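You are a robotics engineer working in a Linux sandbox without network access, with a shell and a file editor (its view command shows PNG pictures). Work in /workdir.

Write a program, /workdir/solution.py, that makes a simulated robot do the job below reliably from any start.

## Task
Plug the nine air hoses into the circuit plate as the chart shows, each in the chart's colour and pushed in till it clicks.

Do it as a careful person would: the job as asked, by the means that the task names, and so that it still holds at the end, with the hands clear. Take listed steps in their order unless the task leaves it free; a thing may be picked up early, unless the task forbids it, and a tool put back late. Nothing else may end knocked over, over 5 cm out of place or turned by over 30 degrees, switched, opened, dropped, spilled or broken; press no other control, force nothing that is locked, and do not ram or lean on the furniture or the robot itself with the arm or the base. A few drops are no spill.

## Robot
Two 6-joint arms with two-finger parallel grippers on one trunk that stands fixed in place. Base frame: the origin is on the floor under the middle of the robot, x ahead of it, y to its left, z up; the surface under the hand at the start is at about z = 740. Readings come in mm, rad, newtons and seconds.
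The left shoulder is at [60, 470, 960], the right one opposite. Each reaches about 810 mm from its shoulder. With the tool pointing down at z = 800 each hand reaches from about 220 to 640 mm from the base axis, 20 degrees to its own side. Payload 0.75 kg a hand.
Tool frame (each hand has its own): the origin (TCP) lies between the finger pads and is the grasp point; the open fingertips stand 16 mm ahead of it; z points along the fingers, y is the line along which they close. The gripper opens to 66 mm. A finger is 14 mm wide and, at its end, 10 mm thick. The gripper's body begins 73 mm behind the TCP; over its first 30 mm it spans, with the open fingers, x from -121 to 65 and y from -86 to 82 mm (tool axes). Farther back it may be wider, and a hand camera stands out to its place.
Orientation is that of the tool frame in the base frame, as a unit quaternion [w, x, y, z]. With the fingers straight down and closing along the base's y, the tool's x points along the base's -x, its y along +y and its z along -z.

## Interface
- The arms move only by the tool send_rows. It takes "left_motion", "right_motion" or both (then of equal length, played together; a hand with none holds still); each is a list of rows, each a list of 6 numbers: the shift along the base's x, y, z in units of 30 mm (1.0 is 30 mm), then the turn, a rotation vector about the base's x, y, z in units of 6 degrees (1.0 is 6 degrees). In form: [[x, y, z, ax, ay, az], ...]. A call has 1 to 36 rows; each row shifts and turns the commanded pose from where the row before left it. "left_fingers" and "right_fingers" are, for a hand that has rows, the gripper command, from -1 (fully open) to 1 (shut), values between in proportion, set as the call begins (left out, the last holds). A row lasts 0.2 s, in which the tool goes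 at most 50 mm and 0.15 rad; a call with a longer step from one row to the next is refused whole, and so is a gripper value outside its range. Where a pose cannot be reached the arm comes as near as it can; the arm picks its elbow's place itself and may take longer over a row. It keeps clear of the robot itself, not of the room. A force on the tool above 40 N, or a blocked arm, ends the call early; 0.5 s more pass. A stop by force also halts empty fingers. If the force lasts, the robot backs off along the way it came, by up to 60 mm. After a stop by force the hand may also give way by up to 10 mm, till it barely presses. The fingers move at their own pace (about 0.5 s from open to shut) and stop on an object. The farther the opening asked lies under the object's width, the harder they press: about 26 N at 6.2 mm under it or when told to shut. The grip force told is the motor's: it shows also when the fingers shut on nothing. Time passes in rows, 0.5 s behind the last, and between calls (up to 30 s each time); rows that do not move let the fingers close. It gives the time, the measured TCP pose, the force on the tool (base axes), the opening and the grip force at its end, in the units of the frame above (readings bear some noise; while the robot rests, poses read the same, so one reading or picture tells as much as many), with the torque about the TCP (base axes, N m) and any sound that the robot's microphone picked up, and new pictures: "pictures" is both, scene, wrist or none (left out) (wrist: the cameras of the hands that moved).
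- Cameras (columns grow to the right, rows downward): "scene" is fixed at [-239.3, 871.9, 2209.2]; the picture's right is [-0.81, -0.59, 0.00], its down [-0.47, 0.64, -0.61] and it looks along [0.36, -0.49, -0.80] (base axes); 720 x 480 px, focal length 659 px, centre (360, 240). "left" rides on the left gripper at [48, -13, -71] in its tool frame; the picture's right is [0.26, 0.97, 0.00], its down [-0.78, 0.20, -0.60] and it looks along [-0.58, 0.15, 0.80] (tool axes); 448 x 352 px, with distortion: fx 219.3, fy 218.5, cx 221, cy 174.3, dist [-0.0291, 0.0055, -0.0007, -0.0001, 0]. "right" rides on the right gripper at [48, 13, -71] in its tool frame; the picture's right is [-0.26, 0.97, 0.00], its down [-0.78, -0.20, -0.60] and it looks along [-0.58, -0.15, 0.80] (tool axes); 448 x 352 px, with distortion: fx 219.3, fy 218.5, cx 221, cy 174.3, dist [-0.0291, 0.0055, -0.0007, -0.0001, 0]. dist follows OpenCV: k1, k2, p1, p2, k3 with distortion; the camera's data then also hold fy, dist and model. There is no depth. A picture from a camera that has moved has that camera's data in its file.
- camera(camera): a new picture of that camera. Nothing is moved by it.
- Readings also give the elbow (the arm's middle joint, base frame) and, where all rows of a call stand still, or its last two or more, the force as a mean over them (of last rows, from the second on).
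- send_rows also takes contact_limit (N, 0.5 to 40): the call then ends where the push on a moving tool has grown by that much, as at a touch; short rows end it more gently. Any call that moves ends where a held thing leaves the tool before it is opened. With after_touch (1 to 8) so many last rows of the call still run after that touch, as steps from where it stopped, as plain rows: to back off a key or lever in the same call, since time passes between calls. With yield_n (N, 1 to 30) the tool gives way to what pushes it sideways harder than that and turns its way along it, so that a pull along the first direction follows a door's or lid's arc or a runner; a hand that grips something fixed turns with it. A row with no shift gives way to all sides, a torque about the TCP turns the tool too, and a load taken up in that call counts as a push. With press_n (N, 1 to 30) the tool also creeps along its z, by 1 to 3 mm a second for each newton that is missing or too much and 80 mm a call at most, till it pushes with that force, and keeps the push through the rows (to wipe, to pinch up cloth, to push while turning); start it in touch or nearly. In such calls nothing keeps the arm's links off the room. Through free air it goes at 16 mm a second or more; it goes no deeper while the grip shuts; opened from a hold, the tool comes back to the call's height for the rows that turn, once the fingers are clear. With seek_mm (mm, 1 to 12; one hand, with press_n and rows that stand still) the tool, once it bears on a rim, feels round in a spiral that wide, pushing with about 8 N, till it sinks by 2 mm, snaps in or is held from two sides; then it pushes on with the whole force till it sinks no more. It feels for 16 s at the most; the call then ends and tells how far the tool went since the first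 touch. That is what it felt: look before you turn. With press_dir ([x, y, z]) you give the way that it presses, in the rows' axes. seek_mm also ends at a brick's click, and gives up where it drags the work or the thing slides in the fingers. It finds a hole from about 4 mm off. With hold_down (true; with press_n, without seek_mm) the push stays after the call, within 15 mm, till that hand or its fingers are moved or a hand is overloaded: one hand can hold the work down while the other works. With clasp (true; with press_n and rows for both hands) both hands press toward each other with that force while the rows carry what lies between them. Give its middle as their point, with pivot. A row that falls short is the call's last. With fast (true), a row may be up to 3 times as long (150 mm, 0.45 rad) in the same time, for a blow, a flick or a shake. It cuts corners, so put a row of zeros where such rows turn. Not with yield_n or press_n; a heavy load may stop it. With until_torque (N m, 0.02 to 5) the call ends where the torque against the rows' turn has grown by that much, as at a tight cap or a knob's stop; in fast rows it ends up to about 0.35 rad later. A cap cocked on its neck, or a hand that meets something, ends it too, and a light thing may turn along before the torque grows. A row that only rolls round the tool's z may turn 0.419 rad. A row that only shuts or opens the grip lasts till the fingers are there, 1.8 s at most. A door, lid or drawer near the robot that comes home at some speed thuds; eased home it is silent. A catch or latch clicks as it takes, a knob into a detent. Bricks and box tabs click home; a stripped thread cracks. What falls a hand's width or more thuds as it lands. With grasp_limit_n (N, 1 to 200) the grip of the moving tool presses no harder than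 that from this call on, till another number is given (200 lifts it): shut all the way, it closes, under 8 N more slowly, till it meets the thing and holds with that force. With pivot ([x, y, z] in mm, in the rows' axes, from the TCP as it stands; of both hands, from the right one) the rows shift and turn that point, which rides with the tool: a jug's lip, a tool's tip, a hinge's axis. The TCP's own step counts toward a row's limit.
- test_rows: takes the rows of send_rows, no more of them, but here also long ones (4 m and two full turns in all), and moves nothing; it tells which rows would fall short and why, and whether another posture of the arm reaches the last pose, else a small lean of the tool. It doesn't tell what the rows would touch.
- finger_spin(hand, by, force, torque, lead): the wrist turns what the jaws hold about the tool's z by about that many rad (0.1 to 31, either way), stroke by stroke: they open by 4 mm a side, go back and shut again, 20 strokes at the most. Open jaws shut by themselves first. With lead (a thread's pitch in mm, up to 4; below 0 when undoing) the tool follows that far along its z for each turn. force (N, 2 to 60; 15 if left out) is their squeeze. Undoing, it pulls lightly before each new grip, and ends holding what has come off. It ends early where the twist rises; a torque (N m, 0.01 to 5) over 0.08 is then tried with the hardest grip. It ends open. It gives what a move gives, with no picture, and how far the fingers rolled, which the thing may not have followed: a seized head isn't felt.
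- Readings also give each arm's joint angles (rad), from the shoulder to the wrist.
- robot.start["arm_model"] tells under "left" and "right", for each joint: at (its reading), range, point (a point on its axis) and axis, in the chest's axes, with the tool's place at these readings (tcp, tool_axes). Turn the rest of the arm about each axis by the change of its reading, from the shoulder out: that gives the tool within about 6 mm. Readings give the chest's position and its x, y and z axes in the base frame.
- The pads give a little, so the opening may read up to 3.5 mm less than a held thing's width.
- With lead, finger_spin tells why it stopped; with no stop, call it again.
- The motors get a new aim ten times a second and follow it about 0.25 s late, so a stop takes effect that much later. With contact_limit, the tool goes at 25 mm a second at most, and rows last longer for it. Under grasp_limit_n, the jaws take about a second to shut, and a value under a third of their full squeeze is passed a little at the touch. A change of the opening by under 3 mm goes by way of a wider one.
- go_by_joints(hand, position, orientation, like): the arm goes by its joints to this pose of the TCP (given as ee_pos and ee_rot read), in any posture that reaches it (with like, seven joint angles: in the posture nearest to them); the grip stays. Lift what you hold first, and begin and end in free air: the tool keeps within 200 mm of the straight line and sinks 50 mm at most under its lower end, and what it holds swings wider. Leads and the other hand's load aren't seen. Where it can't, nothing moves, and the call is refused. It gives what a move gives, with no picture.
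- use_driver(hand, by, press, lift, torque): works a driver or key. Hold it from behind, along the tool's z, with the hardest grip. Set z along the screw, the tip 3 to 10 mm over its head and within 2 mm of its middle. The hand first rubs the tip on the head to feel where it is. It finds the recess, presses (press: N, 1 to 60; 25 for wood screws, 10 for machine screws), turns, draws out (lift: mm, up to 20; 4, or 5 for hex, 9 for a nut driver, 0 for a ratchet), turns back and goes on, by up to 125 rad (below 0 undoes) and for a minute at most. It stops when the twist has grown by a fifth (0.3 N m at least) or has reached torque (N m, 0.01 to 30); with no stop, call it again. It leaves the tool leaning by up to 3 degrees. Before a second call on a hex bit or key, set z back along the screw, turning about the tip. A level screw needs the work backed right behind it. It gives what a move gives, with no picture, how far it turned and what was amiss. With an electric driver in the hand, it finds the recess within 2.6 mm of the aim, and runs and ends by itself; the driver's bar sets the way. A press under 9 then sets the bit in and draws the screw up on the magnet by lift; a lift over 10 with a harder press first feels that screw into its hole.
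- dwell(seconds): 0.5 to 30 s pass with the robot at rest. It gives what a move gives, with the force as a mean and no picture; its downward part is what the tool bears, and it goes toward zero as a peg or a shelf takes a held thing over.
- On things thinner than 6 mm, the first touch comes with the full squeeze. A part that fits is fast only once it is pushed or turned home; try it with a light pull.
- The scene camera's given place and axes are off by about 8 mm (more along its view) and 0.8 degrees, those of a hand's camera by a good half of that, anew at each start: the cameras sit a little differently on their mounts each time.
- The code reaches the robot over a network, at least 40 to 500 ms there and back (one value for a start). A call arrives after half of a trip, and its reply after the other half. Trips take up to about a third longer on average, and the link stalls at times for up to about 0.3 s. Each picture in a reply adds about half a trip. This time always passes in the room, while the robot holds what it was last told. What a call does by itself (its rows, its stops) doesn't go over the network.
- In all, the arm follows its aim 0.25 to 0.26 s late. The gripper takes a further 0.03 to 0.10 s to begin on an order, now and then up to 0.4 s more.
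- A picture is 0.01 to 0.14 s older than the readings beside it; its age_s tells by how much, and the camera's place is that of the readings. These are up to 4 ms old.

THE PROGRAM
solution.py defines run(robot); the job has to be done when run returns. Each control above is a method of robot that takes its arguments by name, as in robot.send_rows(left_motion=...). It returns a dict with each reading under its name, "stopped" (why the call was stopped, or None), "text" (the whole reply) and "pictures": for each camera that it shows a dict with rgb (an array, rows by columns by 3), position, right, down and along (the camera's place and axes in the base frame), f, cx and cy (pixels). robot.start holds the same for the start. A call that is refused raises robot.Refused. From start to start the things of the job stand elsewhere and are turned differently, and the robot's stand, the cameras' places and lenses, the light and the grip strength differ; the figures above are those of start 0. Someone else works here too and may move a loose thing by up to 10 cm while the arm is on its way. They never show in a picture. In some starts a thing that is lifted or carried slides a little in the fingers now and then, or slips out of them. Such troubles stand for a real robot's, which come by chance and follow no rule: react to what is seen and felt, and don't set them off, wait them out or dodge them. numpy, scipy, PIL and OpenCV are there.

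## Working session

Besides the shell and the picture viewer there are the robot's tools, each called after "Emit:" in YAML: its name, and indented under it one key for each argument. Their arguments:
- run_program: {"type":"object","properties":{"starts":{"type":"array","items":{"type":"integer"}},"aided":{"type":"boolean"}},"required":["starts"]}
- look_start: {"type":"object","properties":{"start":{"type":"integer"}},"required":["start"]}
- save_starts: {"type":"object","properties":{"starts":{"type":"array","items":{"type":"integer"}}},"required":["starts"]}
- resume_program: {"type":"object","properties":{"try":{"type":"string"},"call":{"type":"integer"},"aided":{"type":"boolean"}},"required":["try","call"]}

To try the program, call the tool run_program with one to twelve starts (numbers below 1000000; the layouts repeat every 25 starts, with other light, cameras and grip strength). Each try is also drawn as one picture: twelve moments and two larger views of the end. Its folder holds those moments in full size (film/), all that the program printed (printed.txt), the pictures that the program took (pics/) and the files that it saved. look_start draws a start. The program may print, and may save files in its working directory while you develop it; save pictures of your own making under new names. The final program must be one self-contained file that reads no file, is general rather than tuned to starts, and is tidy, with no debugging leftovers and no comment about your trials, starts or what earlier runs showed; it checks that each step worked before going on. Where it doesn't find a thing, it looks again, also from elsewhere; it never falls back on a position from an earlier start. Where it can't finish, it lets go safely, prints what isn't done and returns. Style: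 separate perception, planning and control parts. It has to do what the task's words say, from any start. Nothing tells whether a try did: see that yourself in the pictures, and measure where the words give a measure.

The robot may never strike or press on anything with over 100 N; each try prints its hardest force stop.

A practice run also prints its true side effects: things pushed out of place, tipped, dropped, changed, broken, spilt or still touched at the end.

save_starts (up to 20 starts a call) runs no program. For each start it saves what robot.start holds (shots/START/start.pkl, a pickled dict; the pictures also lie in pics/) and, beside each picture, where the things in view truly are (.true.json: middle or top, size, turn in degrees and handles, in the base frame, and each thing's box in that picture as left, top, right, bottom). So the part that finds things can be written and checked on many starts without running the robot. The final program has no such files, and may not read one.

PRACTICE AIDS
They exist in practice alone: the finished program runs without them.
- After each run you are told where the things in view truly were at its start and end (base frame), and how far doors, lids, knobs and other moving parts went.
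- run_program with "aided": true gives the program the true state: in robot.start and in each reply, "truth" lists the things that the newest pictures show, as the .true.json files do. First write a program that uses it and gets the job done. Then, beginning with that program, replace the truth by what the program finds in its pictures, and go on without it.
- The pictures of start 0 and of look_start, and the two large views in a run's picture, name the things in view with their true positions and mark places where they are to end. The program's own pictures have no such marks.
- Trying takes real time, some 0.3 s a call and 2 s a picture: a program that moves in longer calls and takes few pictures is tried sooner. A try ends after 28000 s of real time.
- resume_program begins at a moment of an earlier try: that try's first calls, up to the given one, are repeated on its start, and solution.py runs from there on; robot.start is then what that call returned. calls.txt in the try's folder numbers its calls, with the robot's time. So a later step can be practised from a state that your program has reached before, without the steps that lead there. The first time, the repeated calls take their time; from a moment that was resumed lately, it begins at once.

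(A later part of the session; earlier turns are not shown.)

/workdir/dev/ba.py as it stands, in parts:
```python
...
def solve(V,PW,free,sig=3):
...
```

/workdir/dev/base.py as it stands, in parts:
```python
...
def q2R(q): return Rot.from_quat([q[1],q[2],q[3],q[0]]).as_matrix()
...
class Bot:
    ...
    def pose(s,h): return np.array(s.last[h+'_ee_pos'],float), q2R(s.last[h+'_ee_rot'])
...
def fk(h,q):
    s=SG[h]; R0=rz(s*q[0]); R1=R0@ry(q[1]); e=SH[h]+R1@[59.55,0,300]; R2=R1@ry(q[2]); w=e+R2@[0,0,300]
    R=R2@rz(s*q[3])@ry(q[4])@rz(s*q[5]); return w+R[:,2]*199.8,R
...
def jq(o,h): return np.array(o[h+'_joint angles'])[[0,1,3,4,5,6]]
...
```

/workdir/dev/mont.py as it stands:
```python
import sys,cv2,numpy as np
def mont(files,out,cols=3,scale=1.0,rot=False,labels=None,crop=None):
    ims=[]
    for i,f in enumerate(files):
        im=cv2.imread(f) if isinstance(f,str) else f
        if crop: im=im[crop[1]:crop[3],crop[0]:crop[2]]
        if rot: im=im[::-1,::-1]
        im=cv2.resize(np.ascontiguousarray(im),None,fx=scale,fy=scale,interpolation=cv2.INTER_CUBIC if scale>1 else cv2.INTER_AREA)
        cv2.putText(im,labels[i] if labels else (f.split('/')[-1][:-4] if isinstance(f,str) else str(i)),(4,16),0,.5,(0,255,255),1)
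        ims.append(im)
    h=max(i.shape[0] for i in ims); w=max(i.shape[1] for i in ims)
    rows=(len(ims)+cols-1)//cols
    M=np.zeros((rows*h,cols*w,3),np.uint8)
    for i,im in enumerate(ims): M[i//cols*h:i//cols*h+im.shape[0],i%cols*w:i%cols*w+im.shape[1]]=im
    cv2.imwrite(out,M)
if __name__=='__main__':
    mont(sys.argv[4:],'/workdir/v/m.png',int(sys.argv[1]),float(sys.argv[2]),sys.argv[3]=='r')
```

View /workdir/v/a.png

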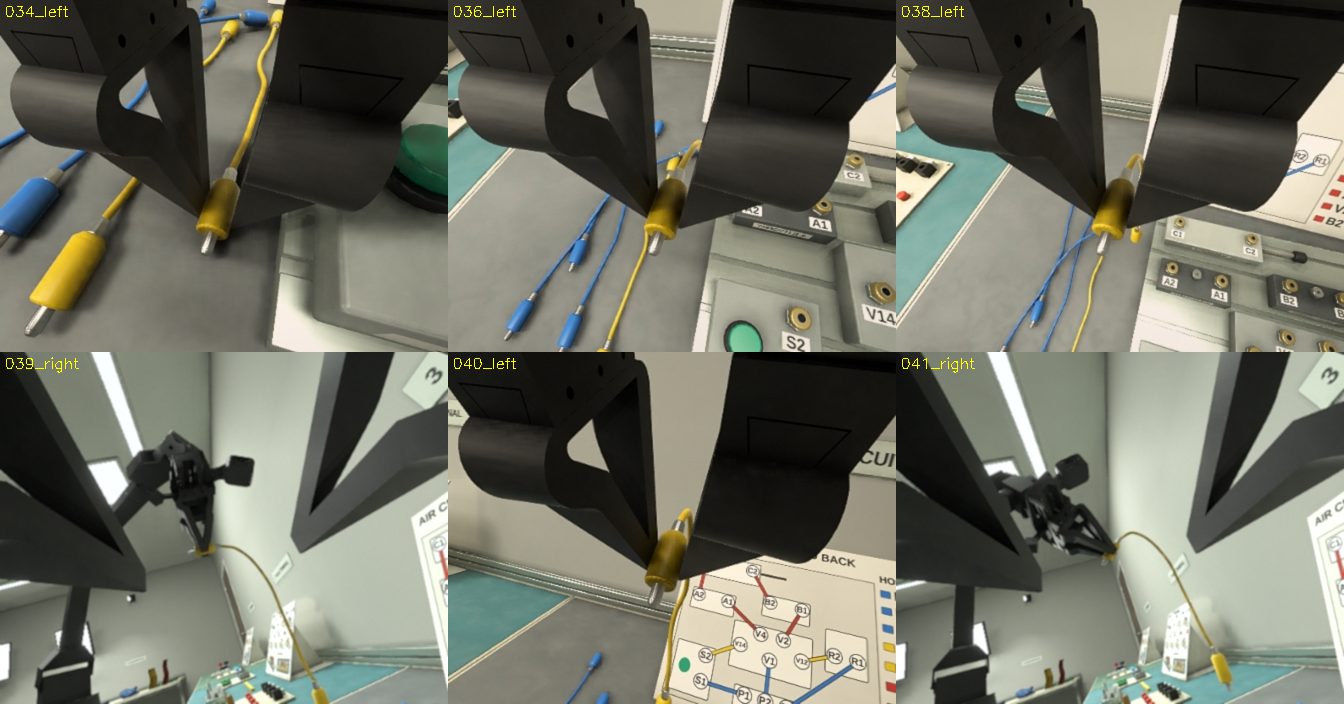

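View /workdir/v/m.png

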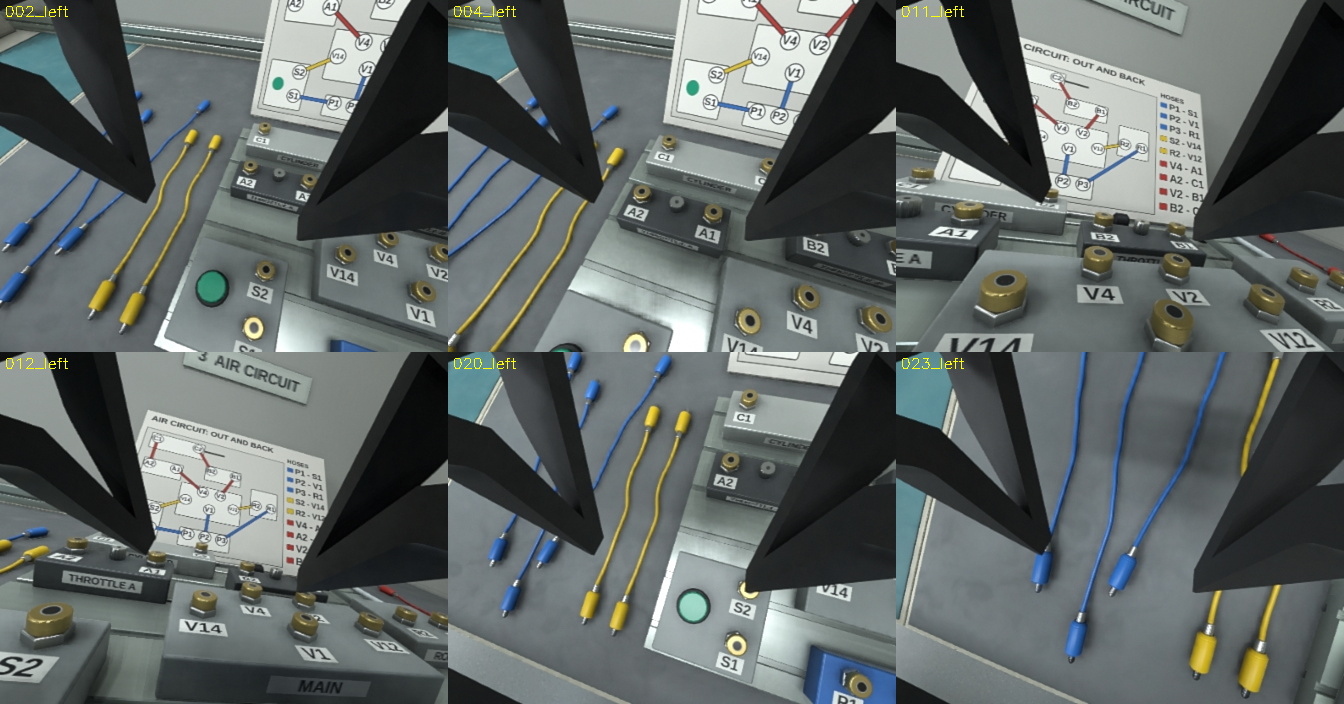

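```bash
cd /workdir; export OMP_NUM_THREADS=1 OPENBLAS_NUM_THREADS=1; cat > dev/t1.py <<'E'
exec(open('/workdir/dev/base.py').read())
np.set_printoptions(precision=4)
for s in (0,1,8,20):
    L=pickle.load(open(f'runs/006_start{s}/log.pkl','rb'))
    for h in('left','right'):
        M=[]
        for o in L:
            if h in o.get('pictures',{}):
                c=o['pictures'][h]; p=np.array(o[h+'_ee_pos']); R=q2R(o[h+'_ee_rot']); p2,R2=fk(h,jq(o,h))
                M.append(np.r_[R.T@(c['position']-p),R.T@c['along'],R.T@c['right'],p2-p])
        M=np.array(M); print(s,h,M.mean(0),M.std(0))
    print({k:v for k,v in c.items() if k!='rgb'})
print(L[5]['text'])
E
python3 dev/t1.py; python3 dev/err2.py | grep -A2 " joint rms"
```

```text
0 left [ 47.9914 -12.713  -70.9419  -0.5768   0.1532   0.8024   0.2565   0.9665  -0.0002  -0.0585  -0.0626  -0.0967] [0.1615 0.1765 0.1476 0.0006 0.0008 0.0005 0.0007 0.0002 0.0009 0.2793 0.1837 0.3526]
0 right [ 48.2039  12.8924 -71.0662  -0.5772  -0.152    0.8024  -0.2552   0.9669  -0.0004  -0.0896   0.0562  -0.1061] [0.2347 0.187  0.1751 0.0006 0.0007 0.0005 0.0006 0.0002 0.0008 0.3176 0.2886 0.2918]
{'position': array([ 410.2, -328.2, 1000.8]), 'right': array([ 0.2491,  0.9668, -0.0556]), 'down': array([ 0.8816, -0.2026,  0.4262]), 'along': array([ 0.4008, -0.1552, -0.9029]), 'f': 219.3, 'cx': 221.0, 'cy': 174.3, 'fy': 218.5, 'dist': array([-0.0291,  0.0055, -0.0007, -0.0001,  0.    ]), 'model': 'radial', 'age_s': 0.123}
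1 left [ 48.161  -12.6488 -71.0033  -0.5774   0.1517   0.8023   0.2554   0.9668   0.001   -0.091   -0.0039   0.0473] [0.143  0.1664 0.2096 0.0008 0.0008 0.0006 0.0009 0.0002 0.0009 0.2154 0.2629 0.3565]
1 right [ 48.0628  12.4642 -71.1741  -0.5763  -0.1543   0.8025  -0.2565   0.9665   0.0016   0.0394  -0.0065   0.0375] [0.1449 0.1672 0.1967 0.0009 0.0008 0.0006 0.0011 0.0003 0.0008 0.2399 0.2884 0.3331]
{'position': array([ 412.6, -327.3, 1002. ]), 'right': array([ 0.253 ,  0.9659, -0.0542]), 'down': array([ 0.882 , -0.2072,  0.4232]), 'along': array([ 0.3976, -0.1549, -0.9044]), 'f': 219.3, 'cx': 221.0, 'cy': 174.3, 'fy': 218.5, 'dist': array([-0.0291,  0.0055, -0.0007, -0.0001,  0.    ]), 'model': 'radial', 'age_s': 0.028}
8 left [ 47.9552 -12.6359 -70.9677  -0.5771   0.1524   0.8023   0.2564   0.9666   0.0008  -0.0488   0.0098  -0.0878] [0.1843 0.1956 0.227  0.0006 0.0009 0.0004 0.0007 0.0002 0.0007 0.2069 0.193  0.3744]
8 right [ 48.2787  12.8436 -71.1328  -0.5762  -0.1531   0.8028  -0.2559   0.9667   0.0006  -0.0859  -0.0206  -0.0871] [0.3083 0.2251 0.2719 0.0007 0.0009 0.0006 0.0009 0.0002 0.0008 0.2595 0.2203 0.3244]
{'position': array([ 410.4, -326.5, 1000.7]), 'right': array([ 0.2499,  0.9666, -0.0557]), 'down': array([ 0.8793, -0.2024,  0.4311]), 'along': array([ 0.4054, -0.1568, -0.9006]), 'f': 219.3, 'cx': 221.0, 'cy': 174.3, 'fy': 218.5, 'dist': array([-0.0291,  0.0055, -0.0007, -0.0001,  0.    ]), 'model': 'radial', 'age_s': 0.033}
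20 left [ 47.9205 -12.7442 -70.9349  -0.5774   0.1524   0.8021   0.2549   0.967   -0.0003   0.0343   0.0567   0.0031] [0.1394 0.1658 0.1333 0.0009 0.001  0.0007 0.0007 0.0002 0.0011 0.2522 0.2629 0.3246]
20 right [ 47.9355  13.0381 -71.0281  -0.5771  -0.1531   0.8022  -0.2566   0.9665  -0.0001  -0.0828   0.0399  -0.0486] [0.273  0.1804 0.1711 0.0006 0.0009 0.0004 0.0007 0.0002 0.0011 0.3112 0.2269 0.4385]
{'position': array([ 411.7, -327. , 1000.3]), 'right': array([ 0.2511,  0.9666, -0.0529]), 'down': array([ 0.8803, -0.2053,  0.4277]), 'along': array([ 0.4025, -0.1539, -0.9023]), 'f': 219.3, 'cx': 221.0, 'cy': 174.3, 'fy': 218.5, 'dist': array([-0.0291,  0.0055, -0.0007, -0.0001,  0.    ]), 'model': 'radial', 'age_s': 0.079}
t: 10.1
left_ee_pos: [381.0, 2.1, 876.6]
left_ee_rot: [0.077, 0.38, 0.921, -0.041]
left_ft_force: [1.2, -1.4, 3.2]
left_mean force: [1.17, -1.02, 2.71]
left_moment: [0.12, 0.16, 0.0]
left_width: 65.9
left_grip_force: 0.1
left_joint angles: [0.974, 0.717, 0.0, 1.101, -0.016, 1.15, 0.195]
left_elbow: [195.4, 268.4, 1146.0]
right_ee_pos: [330.2, -399.0, 1002.1]
right_ee_rot: [-0.006, -0.001, 1.0, 0.0]
right_ft_force: [2.9, 0.5, 0.5]
right_mean force: [4.06, 1.34, 0.8]
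right_moment: [-0.09, 0.06, 0.0]
right_width: 66.1
right_grip_force: 0.0
right_joint angles: [0.255, -0.234, 0.0, 2.019, 0.003, 1.368, 0.25]
right_elbow: [49.9, -474.1, 1265.4]
left joints allow a turn about the tool's z of: [3.142, -2.793]
chest position: [-0.0, 0.0, 960.0]
chest axes: [[1.0, 0.0, 0.0], [0.0, 1.0, 0.0], [0.0, 0.0, 1.0]]
0 joint rms [0.07 0.07 0.05 0.25 0.34 0.28] plate [ 1.2 -5.   1.5] -0.33
     dq [ 0.2  0.5 -0.6 -0.  -0.6  2.6] mount [-0.2  0.  -0.1] [-1.5 -1.3  2.3] 
     dq [-0.4  0.4 -0.3 -0.4  0.4  1.6] mount [ 0.2 -0.3  0.1] [-0.6 -0.3 -1.9] 
--
1 joint rms [0.08 0.06 0.03 0.19 0.26 0.26] plate [ 0.2 -1.3  3.3] 0.04
     dq [-0.1 -0.3  0.2  0.5  1.2 -1.6] mount [-0.2  0.1  0.1] [-4.  -0.8  0.2] 
     dq [-0.1 -0.  -0.1  0.4  1.4 -0.5] mount [-0.1 -0.5 -0. ] [-0.2 -1.6  0.1] 
--
2 joint rms [0.08 0.08 0.05 0.2  0.34 0.28] plate [-2.6  7.1  4. ] 0.21
     dq [-0.3 -0.5  0.7  0.   1.7  0.2] mount [-0.1 -0.1 -0. ] [ 1.  -2.7 -9. ] 
     dq [-0.6 -0.4  0.1  3.2  1.2  0.5] mount [-0.3 -0.1  0. ] [-1.2 -2.3  2.6] 
--
8 joint rms [0.07 0.1  0.04 0.42 0.28 0.46] plate [-0.4  5.3  3.6] 0.21
     dq [ 0.1  0.1  0.2 -2.2  0.7  0.9] mount [-0.6  0.1 -0.1] [-0.8 -0.9 -2.1] 
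     dq [-0.1  0.1 -0.8  1.7 -0.4  0.8] mount [-0.1  0.2  0. ] [-1.8  1.3 -1.7] 
--
14 joint rms [0.08 0.08 0.07 0.5  0.42 0.5 ] plate [-3.1 -3.4  1.5] -0.23
     dq [ 1.5  1.2 -1.  -4.5 -0.4 -1.8] mount [-0.1 -0.1  0.1] [ 1.8 -3.1  2.8] 
     dq [ 0.3  0.3 -0.4 -1.5 -0.1 -0.5] mount [-0.1 -0.2 -0. ] [ 3.2  1.9 -0.2] 
--
20 joint rms [0.07 0.08 0.06 0.36 0.46 0.38] plate [ -1.8 -15.7   1.1] -0.77
     dq [ 0.6  0.3 -0.7  0.7 -0.2 -2.3] mount [ 0.1 -0.2  0.1] [ 0.2 -2.7 -5.2] 
     dq [ 0.2  0.   0.4 -2.6  1.9  2.5] mount [-0.3 -0.8  0.1] [ 3.9  0.8 -8. ] 
```

```bash
cd /workdir; python3 - <<'E'
import cv2,numpy as np
a=cv2.imread('runs/005_start2/pics/034_left.png')[::-1,::-1]
b=cv2.imread('runs/005_start2/pics/040_left.png')[::-1,::-1]
A=cv2.resize(a[200:350,0:150],None,fx=4,fy=4,interpolation=cv2.INTER_CUBIC)
B=cv2.resize(b[130:280,140:290],None,fx=4,fy=4,interpolation=cv2.INTER_CUBIC)
cv2.imwrite('v/a.png',np.hstack([A,B]))
E
ls runs/004_start2/pics/*.png; python3 dev/mont.py 3 1 r runs/004_start2/pics/{002_right,005_right,008_right,009_left,012_right,015_right}.png
```

```text
runs/004_start2/pics/000_left.png
runs/004_start2/pics/000_right.png
runs/004_start2/pics/000_scene.png
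runs/004_start2/pics/002_right.png
runs/004_start2/pics/005_right.png
runs/004_start2/pics/008_right.png
runs/004_start2/pics/009_left.png
runs/004_start2/pics/012_right.png
runs/004_start2/pics/014_right.png
runs/004_start2/pics/015_right.png
runs/004_start2/pics/018_left.png
runs/004_start2/pics/019_left.png
runs/004_start2/pics/021_left.png
runs/004_start2/pics/021_scene.png
```

View /workdir/v/a.png

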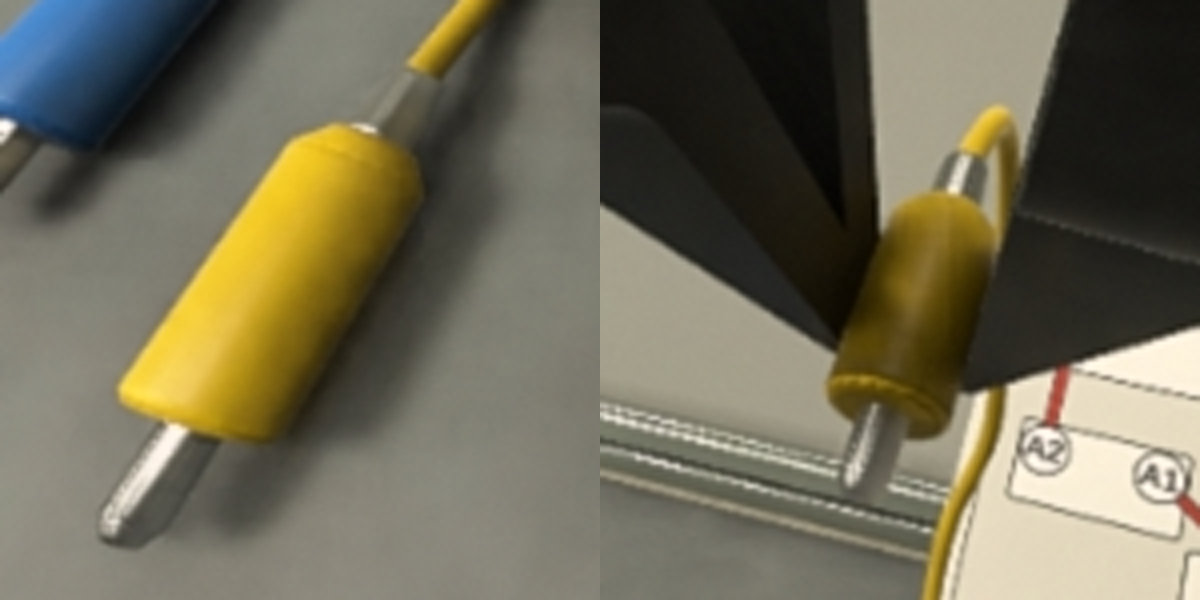

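View /workdir/v/m.png

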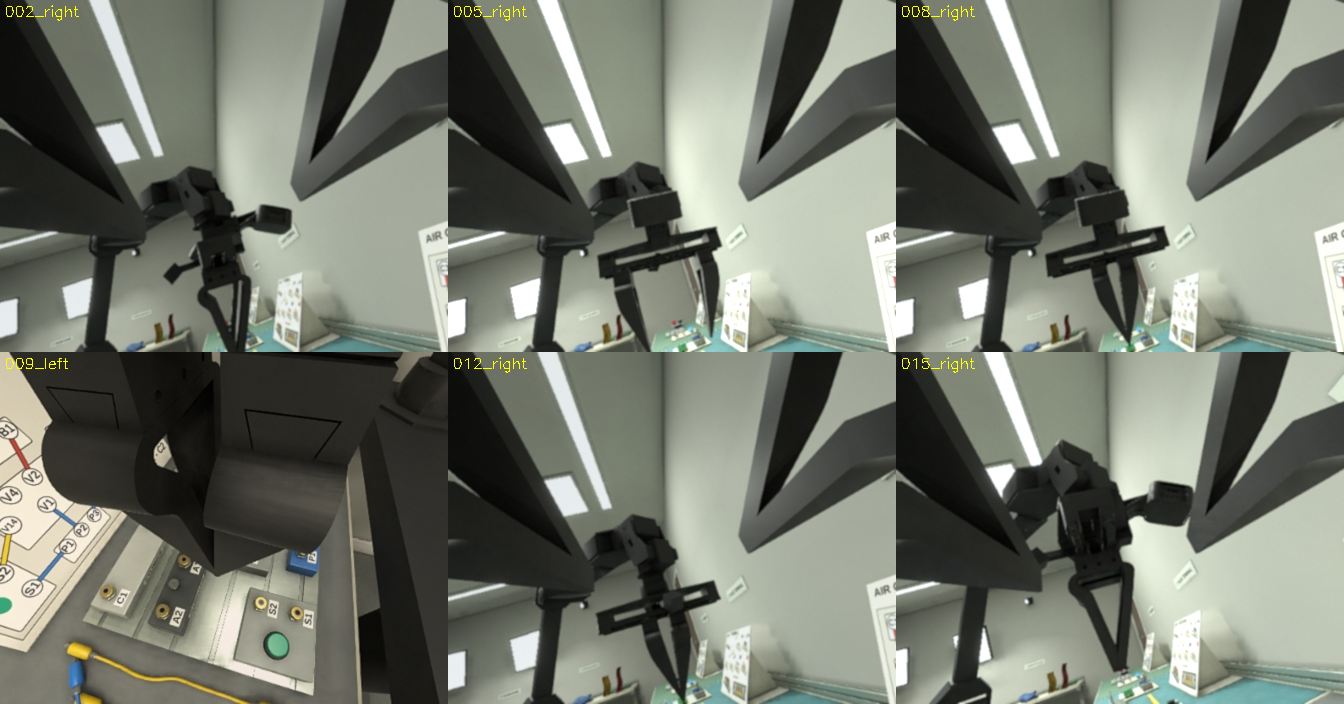

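```bash
cd /workdir; export OMP_NUM_THREADS=1; cat > dev/play.py <<'E'
exec(open('/workdir/dev/base.py').read())
from scipy.optimize import least_squares
for s in (8,20):
  L=pickle.load(open(f'runs/007_start{s}/log.pkl','rb'))
  for k in range(3):
    E=L[51*k:51*k+51]; qc=np.array([e[0] for e in E])*1e3; q=np.array([jq(e[1],'right') for e in E])*1e3
    out=[]
    for j in range(6):
        best=None
        for lo in range(-40,30):
            for hi in range(lo,60):
                r=np.clip(q[:-1,j],qc[1:,j]+lo,qc[1:,j]+hi)-q[1:,j]; v=np.sqrt((r**2).mean())
                if best is None or v<best[0]: best=(v,lo,hi)
        out.append('[%d %d] %.1f'%(best[1],best[2],best[0]))
    print(s,k,(qc[0]/1e3).round(2),' | '.join(out))
L=pickle.load(open('runs/007_start8/log.pkl','rb'))
for i,(qc,o) in list(enumerate(L))[51:85]:
    q=jq(o,'right'); print(i,((qc-L[51][0])*1e3).round().astype(int),((q-L[51][0])*1e3).round().astype(int),((q-qc)*1e3).round().astype(int))
E
python3 dev/play.py
```

```text
8 0 [ 1.06  0.4   1.82 -1.18  0.55  1.65] [-2 3] 1.6 | [4 31] 1.2 | [-1 16] 2.3 | [5 7] 4.2 | [-2 2] 2.6 | [-5 -5] 4.8
8 1 [ 0.48  0.4   1.81  1.18  0.44 -1.55] [-3 2] 1.4 | [6 32] 1.3 | [-2 15] 2.6 | [-6 -1] 6.2 | [-4 3] 3.3 | [-2 2] 7.3
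8 2 [0.3  0.08 2.24 0.   0.82 0.3 ] [-4 2] 2.4 | [1 21] 1.3 | [0 14] 1.9 | [-3 2] 2.5 | [-3 4] 2.3 | [-4 0] 4.6
20 0 [ 1.06  0.4   1.82 -1.18  0.55  1.65] [-3 3] 1.9 | [5 34] 1.9 | [-2 13] 2.8 | [4 8] 6.2 | [-4 4] 3.0 | [-4 -3] 6.9
20 1 [ 0.48  0.4   1.81  1.18  0.44 -1.55] [-1 3] 1.7 | [6 35] 2.0 | [0 12] 3.5 | [-11 0] 8.0 | [-5 5] 3.3 | [-2 2] 9.8
20 2 [0.3  0.08 2.24 0.   0.82 0.3 ] [-3 1] 2.1 | [3 22] 2.1 | [2 11] 2.7 | [-3 3] 2.5 | [-5 4] 3.3 | [-4 2] 4.8
51 [0 0 0 0 0 0] [  5  29  11 -22   1  19] [  5  29  11 -22   1  19]
52 [ 6  5 10 20 20 20] [ 5 29 11 10 13 23] [ -1  24   1 -10  -7   3]
53 [-6 15 30 25 25 22] [-6 29 27 13 25 30] [  0  14  -3 -12   0   8]
54 [-7 45 60 30 35 24] [-9 52 57 26 34 24] [-2  7 -3 -4 -1  0]
55 [-8 65 40 28 45 26] [-9 73 48 19 46 31] [-1  8  8 -9  1  5]
56 [-14  63  20  48  25  -4] [-14  74  32  39  31   2] [ 0 11 12 -9  6  6]
57 [-26  58   0  28  -5 -24] [-25  74  22  39  -6 -37] [  1  16  22  11  -1 -13]
58 [-29  48 -30   8 -25 -44] [-26  74 -11  12 -23 -42] [ 3 26 19  4  2  2]
59 [-29  48 -30   8 -25 -44] [-26  74 -13   6 -27 -42] [ 3 26 17 -2 -2  2]
60 [-47  18 -40  38 -35 -74] [-46  52 -27  31 -32 -66] [ 1 34 13 -7  3  8]
61 [-35   8 -45  58 -45 -64] [-35  40 -29  62 -41 -73] [ 0 32 16  4  4 -9]
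62 [-38 -12 -50  38 -40 -59] [-35  20 -37  19 -41 -42] [  3  32  13 -19  -1  17]
63 [-50 -14 -40  36 -38 -49] [-49  19 -39  34 -39 -51] [ 1 33  1 -2 -1 -2]
64 [-47  -4 -35  16  -8 -47] [-49  19 -36   5 -13 -35] [ -2  23  -1 -11  -5  12]
65 [-44   1 -15  11  -6 -27] [-46  19 -18   5  -8 -23] [-2 18 -3 -6 -2  4]
66 [-32  31   5   9  24 -25] [-37  36   1  -4  27 -14] [ -5   5  -4 -13   3  11]
67 [-32  31   5   9  24 -25] [-37  36   3  -4  27 -14] [ -5   5  -2 -13   3  11]
68 [-38   1  35  19  29 -30] [-37  33  31   5  31 -21] [  1  32  -4 -14   2   9]
69 [-41 -19  55   9  59 -32] [-37  12  55   5  53 -30] [ 4 31  0 -4 -6  2]
70 [-38 -39  25  -1  49 -52] [-37  -8  36 -11  55 -45] [  1  31  11 -10   6   7]
71 [-37 -59   5  19  47 -42] [-37 -32  24  12  48 -45] [ 0 27 19 -7  1 -3]
72 [-55 -57   7   9  37 -22] [-53 -32  20  -1  38 -16] [  2  25  13 -10   1   6]
73 [-49 -47  17  11  32  -2] [-53 -32  20  15  32 -14] [ -4  15   3   4   0 -12]
74 [-48 -52  37  41  27   0] [-51 -32  39  45  27  -9] [-3 20  2  4  0 -9]
75 [-48 -52  37  41  27   0] [-51 -32  39  45  27  -9] [-3 20  2  4  0 -9]
76 [-30 -72  47  61  22   2] [-30 -39  45  57  22   2] [ 0 33 -2 -4  0  0]
77 [-27 -42  17  31  -8   0] [-30 -35  31  24  -1   7] [-3  7 14 -7  7  7]
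78 [-30 -32   7  29   2  -5] [-30 -27  22  29  -1  -9] [ 0  5 15  0 -3 -4]
79 [-48  -2 -23  27  12  -7] [-46   5  -8  31   6 -16] [ 2  7 15  4 -6 -9]
80 [-42   3 -25   7  22 -17] [-46  10 -11  13  24 -26] [-4  7 14  6  2 -9]
81 [-60   1 -55   2  27 -27] [-58  12 -44   1  25 -30] [ 2 11 11 -1 -2 -3]
82 [-54  -9 -25 -28  29 -29] [-54  13 -31 -32  25 -26] [ 0 22 -6 -4 -4  3]
83 [-54  -9 -25 -28  29 -29] [-54  13 -31 -32  25 -26] [ 0 22 -6 -4 -4  3]
84 [-51 -39   5  -8  39   1] [-53  -6   1 -15  34  -2] [-2 33 -4 -7 -5 -3]
```

```bash
mkdir -p /workdir/src; cd /workdir/src; cat > a_geometry.py <<'E'
"""Plug nine air hoses into the pneumatic circuit plate.

Each hose is lifted by one plug and passed from hand to hand until both hands
hold a plug pin down. The plugs are then guided into their ports by the hand
cameras and pushed till they click. Lengths are in mm, angles in rad unless a
name says degrees, and places are in the robot's base frame.
"""
import itertools
from functools import cached_property

import cv2
import numpy as np
from scipy import ndimage

# =============================================================================
# The job and its parts
# =============================================================================

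# The chart: colour and the two ports of every hose.
CHART = [
    ('red', 'A2', 'C1'), ('red', 'B2', 'C2'), ('red', 'V2', 'B1'), ('red', 'V4', 'A1'),
    ('yellow', 'R2', 'V12'), ('yellow', 'S2', 'V14'),
    ('blue', 'P3', 'R1'), ('blue', 'P2', 'V1'), ('blue', 'P1', 'S1'),
]
# The mouths of the ports in the plate's own frame.
PORTS = {
    'V1': (0, 0), 'V14': (14, 64), 'V12': (14, -64), 'V4': (42, 24), 'V2': (42, -24),
    'P1': (-68, 42), 'P2': (-68, 0), 'P3': (-68, -42), 'S1': (-68, 133), 'S2': (-23, 133),
    'A2': (89, 175), 'A1': (89, 105), 'C1': (165, 173), 'C2': (165, 59),
    'B2': (107, 11), 'B1': (107, -59), 'R2': (38, -127), 'R1': (38, -171),
}
PORT_NAMES = list(PORTS)
PORT_LAYOUT = np.array([PORTS[name] + (0,) for name in PORT_NAMES], float)
TABLE_Z = 740.0
PORT_HEIGHT = 53.0          # of a port's mouth over the table
HOSE_LENGTH = {'red': 200.0, 'yellow': 200.0, 'blue': 250.0}
BARREL_RADIUS = 7.0
BARREL_HALF = 13.0          # half the length of a plug's coloured barrel
PIN_LENGTH = 12.0
FERRULE_LENGTH = 8.0

# =============================================================================
# Geometry and kinematics
# =============================================================================

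HANDS = ('left', 'right')
OTHER = {'left': 'right', 'right': 'left'}
SIDE = {'left': 1.0, 'right': -1.0}
UP = np.array([0.0, 0.0, 1.0])
SHOULDER = {hand: np.array([60.0, 470.0 * SIDE[hand], 960.0]) for hand in HANDS}
UPPER_ARM = np.array([59.55, 0.0, 300.0])
FOREARM = 300.0
WRIST_TO_TCP = 199.8
JOINT_LOW = np.array([-3.054, -1.815, 0.035, -3.054, -1.833, -3.054])
JOINT_HIGH = np.array([3.054, 1.222, 3.107, 3.054, 2.199, 3.054])
FINGERS_DOWN = np.diag([-1.0, 1.0, -1.0])
FINGERTIP = 16.0            # ahead of the TCP


def norm(v):
    return float(np.linalg.norm(v))


def unit(v):
    return np.asarray(v, float) / max(norm(v), 1e-9)


def angle_between(a, b):
    return float(np.arccos(np.clip(unit(a) @ unit(b), -1, 1)))


def heading(v):
    return float(np.arctan2(v[1], v[0]))


def wrap(angle):
    return (angle + np.pi) % (2 * np.pi) - np.pi


def perpendiculars(axis):
    first = unit(np.cross(axis, np.eye(3)[np.argmin(np.abs(axis))]))
    return first, np.cross(axis, first)


def rotation(vector):
    return cv2.Rodrigues(np.array(vector, float))[0]


def rotation_vector(R):
    sine = np.array([R[2, 1] - R[1, 2], R[0, 2] - R[2, 0], R[1, 0] - R[0, 1]]) / 2
    angle = np.arctan2(norm(sine), (np.trace(R) - 1) / 2)
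    return unit(sine) * angle if angle < 3.0 else cv2.Rodrigues(R)[0].ravel()


def about_y(angle):
    c, s = np.cos(angle), np.sin(angle)
    return np.array([[c, 0, s], [0, 1.0, 0], [-s, 0, c]])


def about_z(angle):
    c, s = np.cos(angle), np.sin(angle)
    return np.array([[c, -s, 0], [s, c, 0], [0, 0, 1.0]])


def from_quaternion(q):
    q = unit(q)
    return rotation(unit(q[1:]) * 2 * np.arctan2(norm(q[1:]), q[0]))


def to_quaternion(R):
    v = rotation_vector(R)
    return [float(c) for c in np.r_[np.cos(norm(v) / 2), np.sin(norm(v) / 2) * unit(v)]]


def leaning(azimuth, tilt):
    """Fingers pointing towards `azimuth`, `tilt` off straight down, the camera low."""
    return about_z(azimuth) @ about_y(-tilt) @ FINGERS_DOWN


class Pose:
    """A rigid frame: origin p and axes R."""

    def __init__(self, p, R):
        self.p = np.array(p, float)
        self.R = np.array(R, float)

    def __matmul__(self, other):
        return Pose(self.p + self.R @ other.p, self.R @ other.R)

    def inverse(self):
        return Pose(-self.R.T @ self.p, self.R.T)

    def to_world(self, points):
        return np.asarray(points, float) @ self.R.T + self.p

    def to_local(self, points):
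        return (np.asarray(points, float) - self.p) @ self.R

    def shifted(self, shift):
        return Pose(self.p + shift, self.R)

    def moved(self, step):
        """Shifted by step[:3] and turned about its origin by step[3:]."""
        return Pose(self.p + step[:3], rotation(step[3:]) @ self.R)

    def step_to(self, other):
        return np.r_[other.p - self.p, rotation_vector(other.R @ self.R.T)]


def arm_frames(hand, q):
    """The elbow's place, the wrist's place and the tool's pose at joint angles q."""
    sign = -SIDE[hand]
    upper = about_z(sign * q[0]) @ about_y(q[1])
    elbow = SHOULDER[hand] + upper @ UPPER_ARM
    fore = upper @ about_y(q[2])
    wrist = elbow + fore[:, 2] * FOREARM
    R = fore @ about_z(sign * q[3]) @ about_y(q[4]) @ about_z(sign * q[5])
    return elbow, wrist, Pose(wrist + R[:, 2] * WRIST_TO_TCP, R)


def forward(hand, q):
    return arm_frames(hand, q)[2]


def postures(hand, pose, margin=0.04):
    """All joint angles (elbow up) that put the tool at `pose`."""
    sign = -SIDE[hand]
    wrist = pose.p - pose.R[:, 2] * WRIST_TO_TCP - SHOULDER[hand]
    upper, offset = norm(UPPER_ARM), np.arctan2(UPPER_ARM[0], UPPER_ARM[2])
    cosine = (wrist @ wrist - upper ** 2 - FOREARM ** 2) / (2 * upper * FOREARM)
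    if abs(cosine) > 1:
        return []
    bend = np.arccos(cosine)
    waist = heading(wrist)
    shoulder = (np.arctan2(norm(wrist[:2]), wrist[2]) - offset
                - np.arctan2(FOREARM * np.sin(bend), upper + FOREARM * cosine))
    M = (about_z(waist) @ about_y(shoulder + bend + offset)).T @ pose.R
    found = []
    for flip in (1, -1):
        q = np.array([sign * waist, shoulder, bend + offset,
                      sign * np.arctan2(flip * M[1, 2], flip * M[0, 2]),
                      flip * np.arccos(np.clip(M[2, 2], -1, 1)),
                      sign * np.arctan2(flip * M[2, 1], -flip * M[2, 0])])
        if np.all(q > JOINT_LOW + margin) and np.all(q < JOINT_HIGH - margin):
            found.append(q)
    return found


def nearest_posture(hand, pose, like, margin=0.04):
    return min(postures(hand, pose, margin), key=lambda q: norm(q - like), default=None)


def derivative(function, x, steps):
    """Numerical Jacobian of a vector function."""
    value = function(x)
    return np.array([(function(x + step * e) - value) / step
                     for e, step in zip(np.eye(len(x)), np.broadcast_to(steps, len(x)))]).T


def arm_jacobian(hand, q):
    here = forward(hand, q)
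    return derivative(lambda x: here.step_to(forward(hand, x)), q, 1e-5)


def joint_angles(reply, hand):
    return np.array(reply[hand + '_joint angles'], float)[[0, 1, 3, 4, 5, 6]]

E
cat > b_ports.py <<'E'

# =============================================================================
# Perception: pictures, ports and self-calibration
# =============================================================================

_TURN = np.linspace(0, 2 * np.pi, 24, endpoint=False)
CIRCLE = np.c_[np.cos(_TURN), np.sin(_TURN), np.zeros_like(_TURN)]


class Picture:
    """A hand camera's picture. `pose` is the best estimate of where it was taken."""

    def __init__(self, hand, data, joints):
        self.hand = hand
        self.joints = joints
        self.rgb = np.asarray(data['rgb'])
        self.size = np.array(self.rgb.shape[1::-1])
        self.focal = np.array([data['f'], data.get('fy', data['f'])], float)
        self.centre = np.array([data['cx'], data['cy']], float)
        self.distortion = np.array(data.get('dist', np.zeros(5)), float)
        axes = np.array([data['right'], data['down'], data['along']], float).T
        self.reported = Pose(data['position'], rotation(rotation_vector(axes)))
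        self.pose = self.reported

    def project(self, points, pose=None):
        local = (pose or self.pose).to_local(points)
        x, y = np.moveaxis(local[..., :2] / np.maximum(local[..., 2:], 1e-3), -1, 0)
        k1, k2, p1, p2, _ = self.distortion
        r2 = np.minimum(x * x + y * y, 4.0)
        radial = 1 + k1 * r2 + k2 * r2 * r2
        bent = np.stack([x * radial + 2 * p1 * x * y + p2 * (r2 + 2 * x * x),
                         y * radial + 2 * p2 * x * y + p1 * (r2 + 2 * y * y)], -1)
        return bent * self.focal + self.centre

    def rays(self, pixels):
        """Directions through pixels, scaled to unit depth."""
        plain = (np.array(pixels, float).reshape(-1, 1, 2) - self.centre) / self.focal
        plain = cv2.undistortPoints(plain, np.eye(3), self.distortion).reshape(-1, 2)
        return np.c_[plain, np.ones(len(plain))] @ self.pose.R.T

    def on_level(self, pixels, z):
        rays = self.rays(pixels)
        return self.pose.p + rays * ((z - self.pose.p[2]) / np.minimum(rays[:, 2:], -1e-3))

    def depth(self, points):
        return self.pose.to_local(points)[..., 2]

    def shows(self, points, border=4):
        pixels = self.project(points)
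        inside = np.all((pixels > border) & (pixels < self.size - 1 - border), axis=-1)
        return inside & (self.depth(points) > 30)

    @cached_property
    def colours(self):
        """The picture with its colour cast removed; most of the room is grey."""
        image = self.rgb.astype(np.float32)
        sample = image[::4, ::4].reshape(-1, 3)
        sample = sample[(sample.mean(1) > 45) & (sample.max(1) < 245)]
        if len(sample) < 100:
            return image
        tint = sample / sample.mean(1, keepdims=True)
        spread = np.abs(tint - 1).max(1)
        grey = tint[spread <= max(0.2, np.percentile(spread, 10))]
        return image / np.median(grey, axis=0)

    @cached_property
    def brightness(self):
        return np.ascontiguousarray(self.colours[..., :2].mean(2))

    @cached_property
    def brass(self):
        return np.clip(self.brightness - self.colours[..., 2], 0, None)


def paint(shapes, centre, half):
    """Antialiased patch of convex shapes (pixel outlines with a value each)."""
    fine = 4
    patch = np.zeros(((2 * half + 1) * fine,) * 2, np.uint8)
    for outline, value in shapes:
        hull = cv2.convexHull(outline.astype(np.float32))[:, 0]
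        corners = np.round(((hull - centre + half + 0.5) * fine - 0.5) * 16).astype(np.int32)
        cv2.fillConvexPoly(patch, corners, value, cv2.LINE_8, 4)
    return cv2.resize(patch.astype(np.float32) / 255, (2 * half + 1,) * 2, interpolation=cv2.INTER_AREA)


def match_template(image, template, weight, centre, radius):
    """Best weighted correlation within `radius` pixels of `centre`: pixel and score."""
    side = template.shape[0] + 2 * radius
    window = cv2.getRectSubPix(image, (side, side), (float(centre[0]), float(centre[1])))
    weight = weight / weight.sum()
    template = cv2.GaussianBlur(template, (0, 0), 0.8)
    template = template - (template * weight).sum()
    template /= np.sqrt((template * template * weight).sum()) + 1e-6

    def correlate(values, kernel):
        return cv2.matchTemplate(values, kernel.astype(np.float32), cv2.TM_CCORR)

    variance = correlate(window * window, weight) - correlate(window, weight) ** 2
    score = correlate(window, template * weight) / np.sqrt(np.maximum(variance, 0) + 9)
    row, column = np.unravel_index(score.argmax(), score.shape)
    if not (0 < row < 2 * radius and 0 < column < 2 * radius):
        return np.array(centre), 0.0
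    offset = [0.5 * (a - c) / (a - 2 * b + c - 1e-9)
              for a, b, c in (score[row, column - 1:column + 2], score[row - 1:row + 2, column])]
    return centre + np.array([column, row]) + offset - radius, float(score[row, column])


def find_port(picture, place, tolerance):
    """The pixel of the empty port expected within `tolerance` mm of `place`, or None."""
    sight = picture.pose.p - place
    if not picture.shows(place) or norm(sight) > 420 or unit(sight)[2] < 0.2:
        return None

    def ring(radius, height=0.0):
        return picture.project(place + radius * CIRCLE + height * UP)

    centre = picture.project(place)
    body = np.vstack([ring(8), ring(8, -6.5)])
    half = int(np.abs(body - centre).max() * 1.3 + 3)
    if half > 70:
        return None
    radius = int(tolerance * picture.focal[0] / picture.depth(place) + 2)
    collar, collar_score = match_template(
        picture.brass, paint([(body, 200), (ring(8), 255), (ring(3.9, 0.3), 0)], centre, half),
        paint([(np.vstack([ring(10.5, 1.5), ring(10.5, -8)]), 255)], centre, half), centre, radius)
    if collar_score < 0.72:
        return None
    hole, hole_score = match_template(
        picture.brightness, paint([(ring(8), 255), (ring(3.2, 0.3), 0)], centre, half),
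        paint([(ring(6), 255)], centre, half), collar, 3)
    return hole if hole_score > 0.6 and norm(hole - collar) < 1.8 else None


def guess_plate_poses(picture, port_z):
    """Likely poses of the plate, best first, from the brass spots in one picture."""
    mask = (picture.brass > np.maximum(14, 0.2 * picture.brightness)).astype(np.uint8)
    mask = cv2.morphologyEx(mask, cv2.MORPH_CLOSE, np.ones((3, 3), np.uint8))
    _, _, stats, centres = cv2.connectedComponentsWithStats(mask)
    if len(centres) < 5:
        return []
    spots = picture.on_level(centres[1:], port_z - 2)
    depth = picture.depth(spots)
    area = stats[1:, cv2.CC_STAT_AREA] * (depth / picture.focal[0]) ** 2
    keep = (area > 70) & (area < 600) & (depth < 450)
    spots, pixels = spots[keep], centres[1:][keep]
    guesses = []
    for spot, port, yaw in itertools.product(spots, PORT_LAYOUT, np.radians(np.arange(-16, 17, 4))):
        ports = (PORT_LAYOUT - port) @ about_z(yaw).T + spot
        gaps = np.linalg.norm(ports[:, None] - spots, axis=2)
        close = np.flatnonzero(gaps.min(1) < 16)
        if len(close) >= 4:
            guesses.append((np.exp(-gaps.min(1) ** 2 / 150).sum(), close, gaps.argmin(1)[close]))
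    guesses.sort(key=lambda guess: -guess[0])
    poses, tried = [], set()
    for _, ports, matches in guesses[:40]:
        if (*ports, *matches) not in tried:
            tried.add((*ports, *matches))
            plain = (picture.rays(pixels[matches]) @ picture.pose.R)[:, :2]
            solved, turn, shift = cv2.solvePnP(PORT_LAYOUT[ports] - 2 * UP, np.ascontiguousarray(plain),
                                               np.eye(3), None, flags=cv2.SOLVEPNP_IPPE)
            if solved and np.isfinite(turn).all():
                poses.append(picture.pose @ Pose(shift.ravel(), rotation(turn.ravel())))
    return [pose for pose in poses if pose.R[2, 2] > 0.95][:6]


def find_ports(picture, plate, tolerance, skip=()):
    """Pixels of the empty ports, by their index in the layout."""
    pixels = {index: find_port(picture, place, tolerance)
              for index, place in enumerate(plate.to_world(PORT_LAYOUT)) if PORT_NAMES[index] not in skip}
    return {index: pixel for index, pixel in pixels.items() if pixel is not None}


class Calibration:
    """Estimates the plate's pose, the joints' zero errors and the cameras' seats from the ports."""

    ARM = {'left': 4, 'right': 16}      # where an arm's 6 joint and 6 seat values begin
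    ARM_SPREAD = [0.012, 0.012, 0.012, 0.04, 0.03, 0.04, 3.0, 3.0, 5.0, 0.007, 0.007, 0.007]
    SPREAD = np.array([300.0, 300.0, 1.0, 0.2] + ARM_SPREAD * 2)
    MEAN = np.r_[400.0, -80.0, TABLE_Z + PORT_HEIGHT, np.zeros(25)]
    VIEW_NOISE = np.array([0.5] * 3 + [0.002] * 3)
    PIXEL_NOISE = 0.35

    def __init__(self):
        self.values = self.MEAN.copy()
        self.sightings = []
        self.terms = []

    def plate(self, values=None):
        values = self.values if values is None else values
        return Pose(values[:3], about_z(values[3]))

    def port(self, name):
        return self.plate().to_world(PORT_LAYOUT[PORT_NAMES.index(name)])

    def joint_errors(self, hand):
        return self.values[self.ARM[hand]:][:6]

    def correction(self, hand, joints, values=None):
        """The rigid motion from where the readings put the hand to where it is."""
        errors = (self.values if values is None else values)[self.ARM[hand]:][:6]
        return forward(hand, joints + errors) @ forward(hand, joints).inverse()

    def camera_pose(self, picture, values=None):
        values = self.values if values is None else values
        seat = values[self.ARM[picture.hand] + 6:][:6]
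        return (self.correction(picture.hand, picture.joints, values) @ picture.reported
                @ Pose(seat[:3], rotation(seat[3:])))

    def search(self, picture):
        """Learn from a picture without knowing where the plate is. True if it was found."""
        picture.pose = self.camera_pose(picture)
        options = [find_ports(picture, plate, 5) for plate in guess_plate_poses(picture, self.values[2])]
        found = max(options, key=len, default={})
        if len(found) < 6:
            return False
        self.sightings.append((picture, found))
        self.refit()
        return True

    def learn(self, picture, tolerance=5, skip=()):
        """Learn from the ports that a picture shows near their expected places."""
        picture.pose = self.camera_pose(picture)
        found = find_ports(picture, self.plate(), tolerance, skip)
        if len(found) >= 2:
            self.sightings.append((picture, found))
            self.terms.append(self._linearise(picture, found))
            self._solve()
            picture.pose = self.camera_pose(picture)
        return found

    def refit(self):
        for _ in range(4):
            self.terms = [self._linearise(*sighting) for sighting in self.sightings]
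            self._solve()

    def _linearise(self, picture, found):
        layout, seen = PORT_LAYOUT[list(found)], np.array(list(found.values())).ravel()

        def pixels(x):
            camera = self.camera_pose(picture, x[:-6]).moved(x[-6:])
            return picture.project(self.plate(x).to_world(layout), camera).ravel()

        x = np.r_[self.values, np.zeros(6)]
        slopes = derivative(pixels, x, 1e-5)
        J, view = slopes[:, :-6], slopes[:, -6:] * self.VIEW_NOISE
        error = seen - pixels(x)
        loose = view * 100
        stray = error - loose @ np.linalg.solve(loose.T @ loose + np.eye(6), loose.T @ error)
        noise = self.PIXEL_NOISE ** 2 + np.maximum(np.abs(stray) - 0.5, 0) ** 2 * 4
        weight = np.linalg.inv(view @ view.T + np.diag(noise))
        return J.T @ weight @ J, J.T @ weight @ (error + J @ self.values)

    def _solve(self):
        matrix = np.diag(self.SPREAD ** -2) + sum(term[0] for term in self.terms)
        vector = self.MEAN * self.SPREAD ** -2 + sum(term[1] for term in self.terms)
        self.values = np.linalg.solve(matrix, vector)

E
cd ..; cat > dev/lib.py <<'E'
import glob,pickle,sys,time,os
for _f in sorted(glob.glob('/workdir/src/[a-z]_*.py')): exec(compile(open(_f).read(),_f,'exec'))
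np.set_printoptions(precision=2, suppress=True, linewidth=200)
def pics_of(path):
    L=pickle.load(open(path,'rb')); V=[]
    for i,o in enumerate(L):
        for h in HANDS:
            if h in o.get('pictures',{}) and h+'_ee_pos' in o:
                p=Picture(h,o['pictures'][h],joint_angles(o,h)); p.i=i; p.o=o; V.append(p)
    return V
E
cat > dev/t2.py <<'E'
exec(open('/workdir/dev/lib.py').read())
Calibration.SPREAD[2]=10
for s in (0,1,2,8,14,20):
    V=pics_of(f'runs/006_start{s}/log.pkl'); C=Calibration(); t=time.time(); n=[]
    for h in HANDS:
        W=[v for v in V if v.hand==h and v.i>0]; k=0
        for v in W:
            if k<2:
                ok=C.search(v); k+=ok; n.append('S%d'%(len(C.sightings[-1][1]) if ok else 0))
            else: n.append(len(C.learn(v,8)))
    C.refit()
    e=np.concatenate([(p.project(C.plate().to_world(PORT_LAYOUT[list(f)]),C.camera_pose(p))-list(f.values())).ravel() for p,f in C.sightings])
    print(s,round(time.time()-t,1),*n); print('  plate',C.values[:3],np.degrees(C.values[3]).round(2),'rms',e.std().round(2))
    for k in(4,16): print('  ',np.degrees(C.values[k:k+6]),C.values[k+6:k+9],np.degrees(C.values[k+9:k+12]))
    pickle.dump(C.values,open(f'dev/cal{s}.pkl','wb'))
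E
export OMP_NUM_THREADS=1 OPENBLAS_NUM_THREADS=1; python3 dev/t2.py
```

```text
0 16.5 S0 S11 S7 10 12 9 8 9 9 5 16 10 7 13 4 0 0 0 S8 S0 S10 9 11 7 7 4 8 8 11 9 8 12 7 0 0 1
  plate [362.87 -71.93 791.7 ] -0.33 rms 0.33
   [ 0.28  0.41 -0.48 -0.01 -0.61  2.73] [-1.98 -0.45  2.43] [-0.02  0.19  0.07]
   [-0.35  0.29 -0.19 -0.28  0.35  1.62] [ 0.11  1.18 -1.05] [-0.3  -0.08 -0.  ]
1 16.8 S8 S12 7 10 12 8 8 8 8 5 15 10 6 14 4 0 0 0 S9 S0 S9 10 10 6 7 4 6 8 12 9 7 11 6 0 0 2
  plate [356.81 -69.69 793.08] -0.02 rms 0.3
   [-0.09 -0.31  0.12  0.39  1.16 -1.59] [-1.69  2.87  2.71] [0.07 0.15 0.2 ]
   [-0.11 -0.02 -0.08  0.45  1.43 -0.57] [-1.69 -0.34  0.3 ] [-0.44  0.15  0.12]
2 17.4 S0 S11 S6 9 12 8 6 8 10 5 16 10 6 13 4 0 0 0 S9 S0 S9 10 10 5 5 5 6 7 11 10 8 12 8 0 0 2
  plate [355.75 -66.95 793.32] 0.2 rms 0.35
   [-0.29 -0.45  0.58 -0.04  1.72  0.2 ] [-1.97  3.58 -7.68] [-0.09 -0.03  0.01]
   [-0.71 -0.27 -0.04  3.01  1.22  0.53] [-2.38 -0.7   3.41] [-0.04  0.26  0.26]
8 15.0 S0 S0 S0 S10 S13 8 8 7 5 3 6 4 3 7 1 0 0 0 S13 S0 S0 S8 2 7 2 7 5 9 8 7 3 6 10 2 0 2
  plate [ 462.26 -115.7   793.76] 0.37 rms 0.39
   [ 0.09  0.06  0.28 -2.01  0.62  1.04] [-1.94  2.29 -0.93] [-0.03  0.52  0.38]
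   [-0.03 -0.15 -0.46  1.63 -0.57  0.83] [ 1.38  2.36 -0.02] [0.25 0.04 0.03]
14 15.5 S9 S0 S0 S0 S0 S10 8 6 8 6 15 9 5 11 3 0 0 0 S10 S0 S9 12 10 10 5 7 8 9 14 9 5 11 7 0 0 2
  plate [412.64 -70.68 790.76] -0.25 rms 0.57
   [ 1.44  0.99 -0.63 -4.27 -0.64 -2.  ] [-2.66 -3.86  1.94] [-0.14  0.06  0.18]
   [ 0.3   0.33 -0.28 -1.45 -0.14 -0.46] [ 0.83 -3.21 -2.23] [-0.15  0.11  0.05]
20 19.5 S0 S10 S0 S0 S13 11 10 8 6 4 14 7 5 9 2 0 0 0 S13 S0 S0 S0 S0 S0 S0 S0 S0 S0 S0 S0 S0 S10 10 1 1 3
  plate [ 406.55 -125.13  792.24] -0.75 rms 0.4
   [ 0.52  0.16 -0.62  0.65 -0.15 -2.38] [-2.28  2.5  -5.24] [-0.14 -0.17  0.01]
   [ 0.19 -0.01  0.09 -2.53  2.21  2.56] [-0.17  0.41 -8.01] [-0.56  0.33  0.35]
```

```bash
cd /workdir; cat > dev/t3.py <<'E'
exec(open('/workdir/dev/lib.py').read())
from mont import mont
ims=[]
for s,idx in ((0,(0,19)),(14,(1,2)),(20,(19,20))):
    V=[v for v in pics_of(f'runs/006_start{s}/log.pkl') if v.i>0]; C=Calibration()
    for k in idx:
        p=V[k]; P=guess_plate_poses(p,793); print(s,k,[(q.p.round(),q.R[2,2].round(3),len(find_ports(p,q,5))) for q in P])
        im=p.rgb[...,::-1].copy(); mask=(p.brass > np.maximum(14, 0.2 * p.brightness)); im[mask]=(255,0,255)
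        if P:
            for uv in p.project(P[0].to_world(PORT_LAYOUT)): cv2.circle(im,tuple(int(v) for v in np.clip(uv,-999,999)),3,(0,255,0),-1)
        ims.append(im)
mont(ims,'v/m.png',3,1,True)
E
export OMP_NUM_THREADS=1 OPENBLAS_NUM_THREADS=1; python3 dev/t3.py
```

```text
0 0 [(array([335.,  61., 808.]), np.float64(0.98), 4)]
0 19 []
14 1 []
14 2 [(array([413., -68., 802.]), np.float64(0.997), 8), (array([447.,  18., 783.]), np.float64(0.96), 3), (array([445.,  13., 801.]), np.float64(0.966), 1), (array([444.,  13., 803.]), np.float64(0.959), 0)]
20 19 [(array([ 406., -106.,  782.]), np.float64(0.997), 14), (array([393., -89., 793.]), np.float64(1.0), 1)]
20 20 [(array([ 408., -110.,  783.]), np.float64(0.998), 12), (array([ 501., -165.,  789.]), np.float64(0.999), 3)]
```

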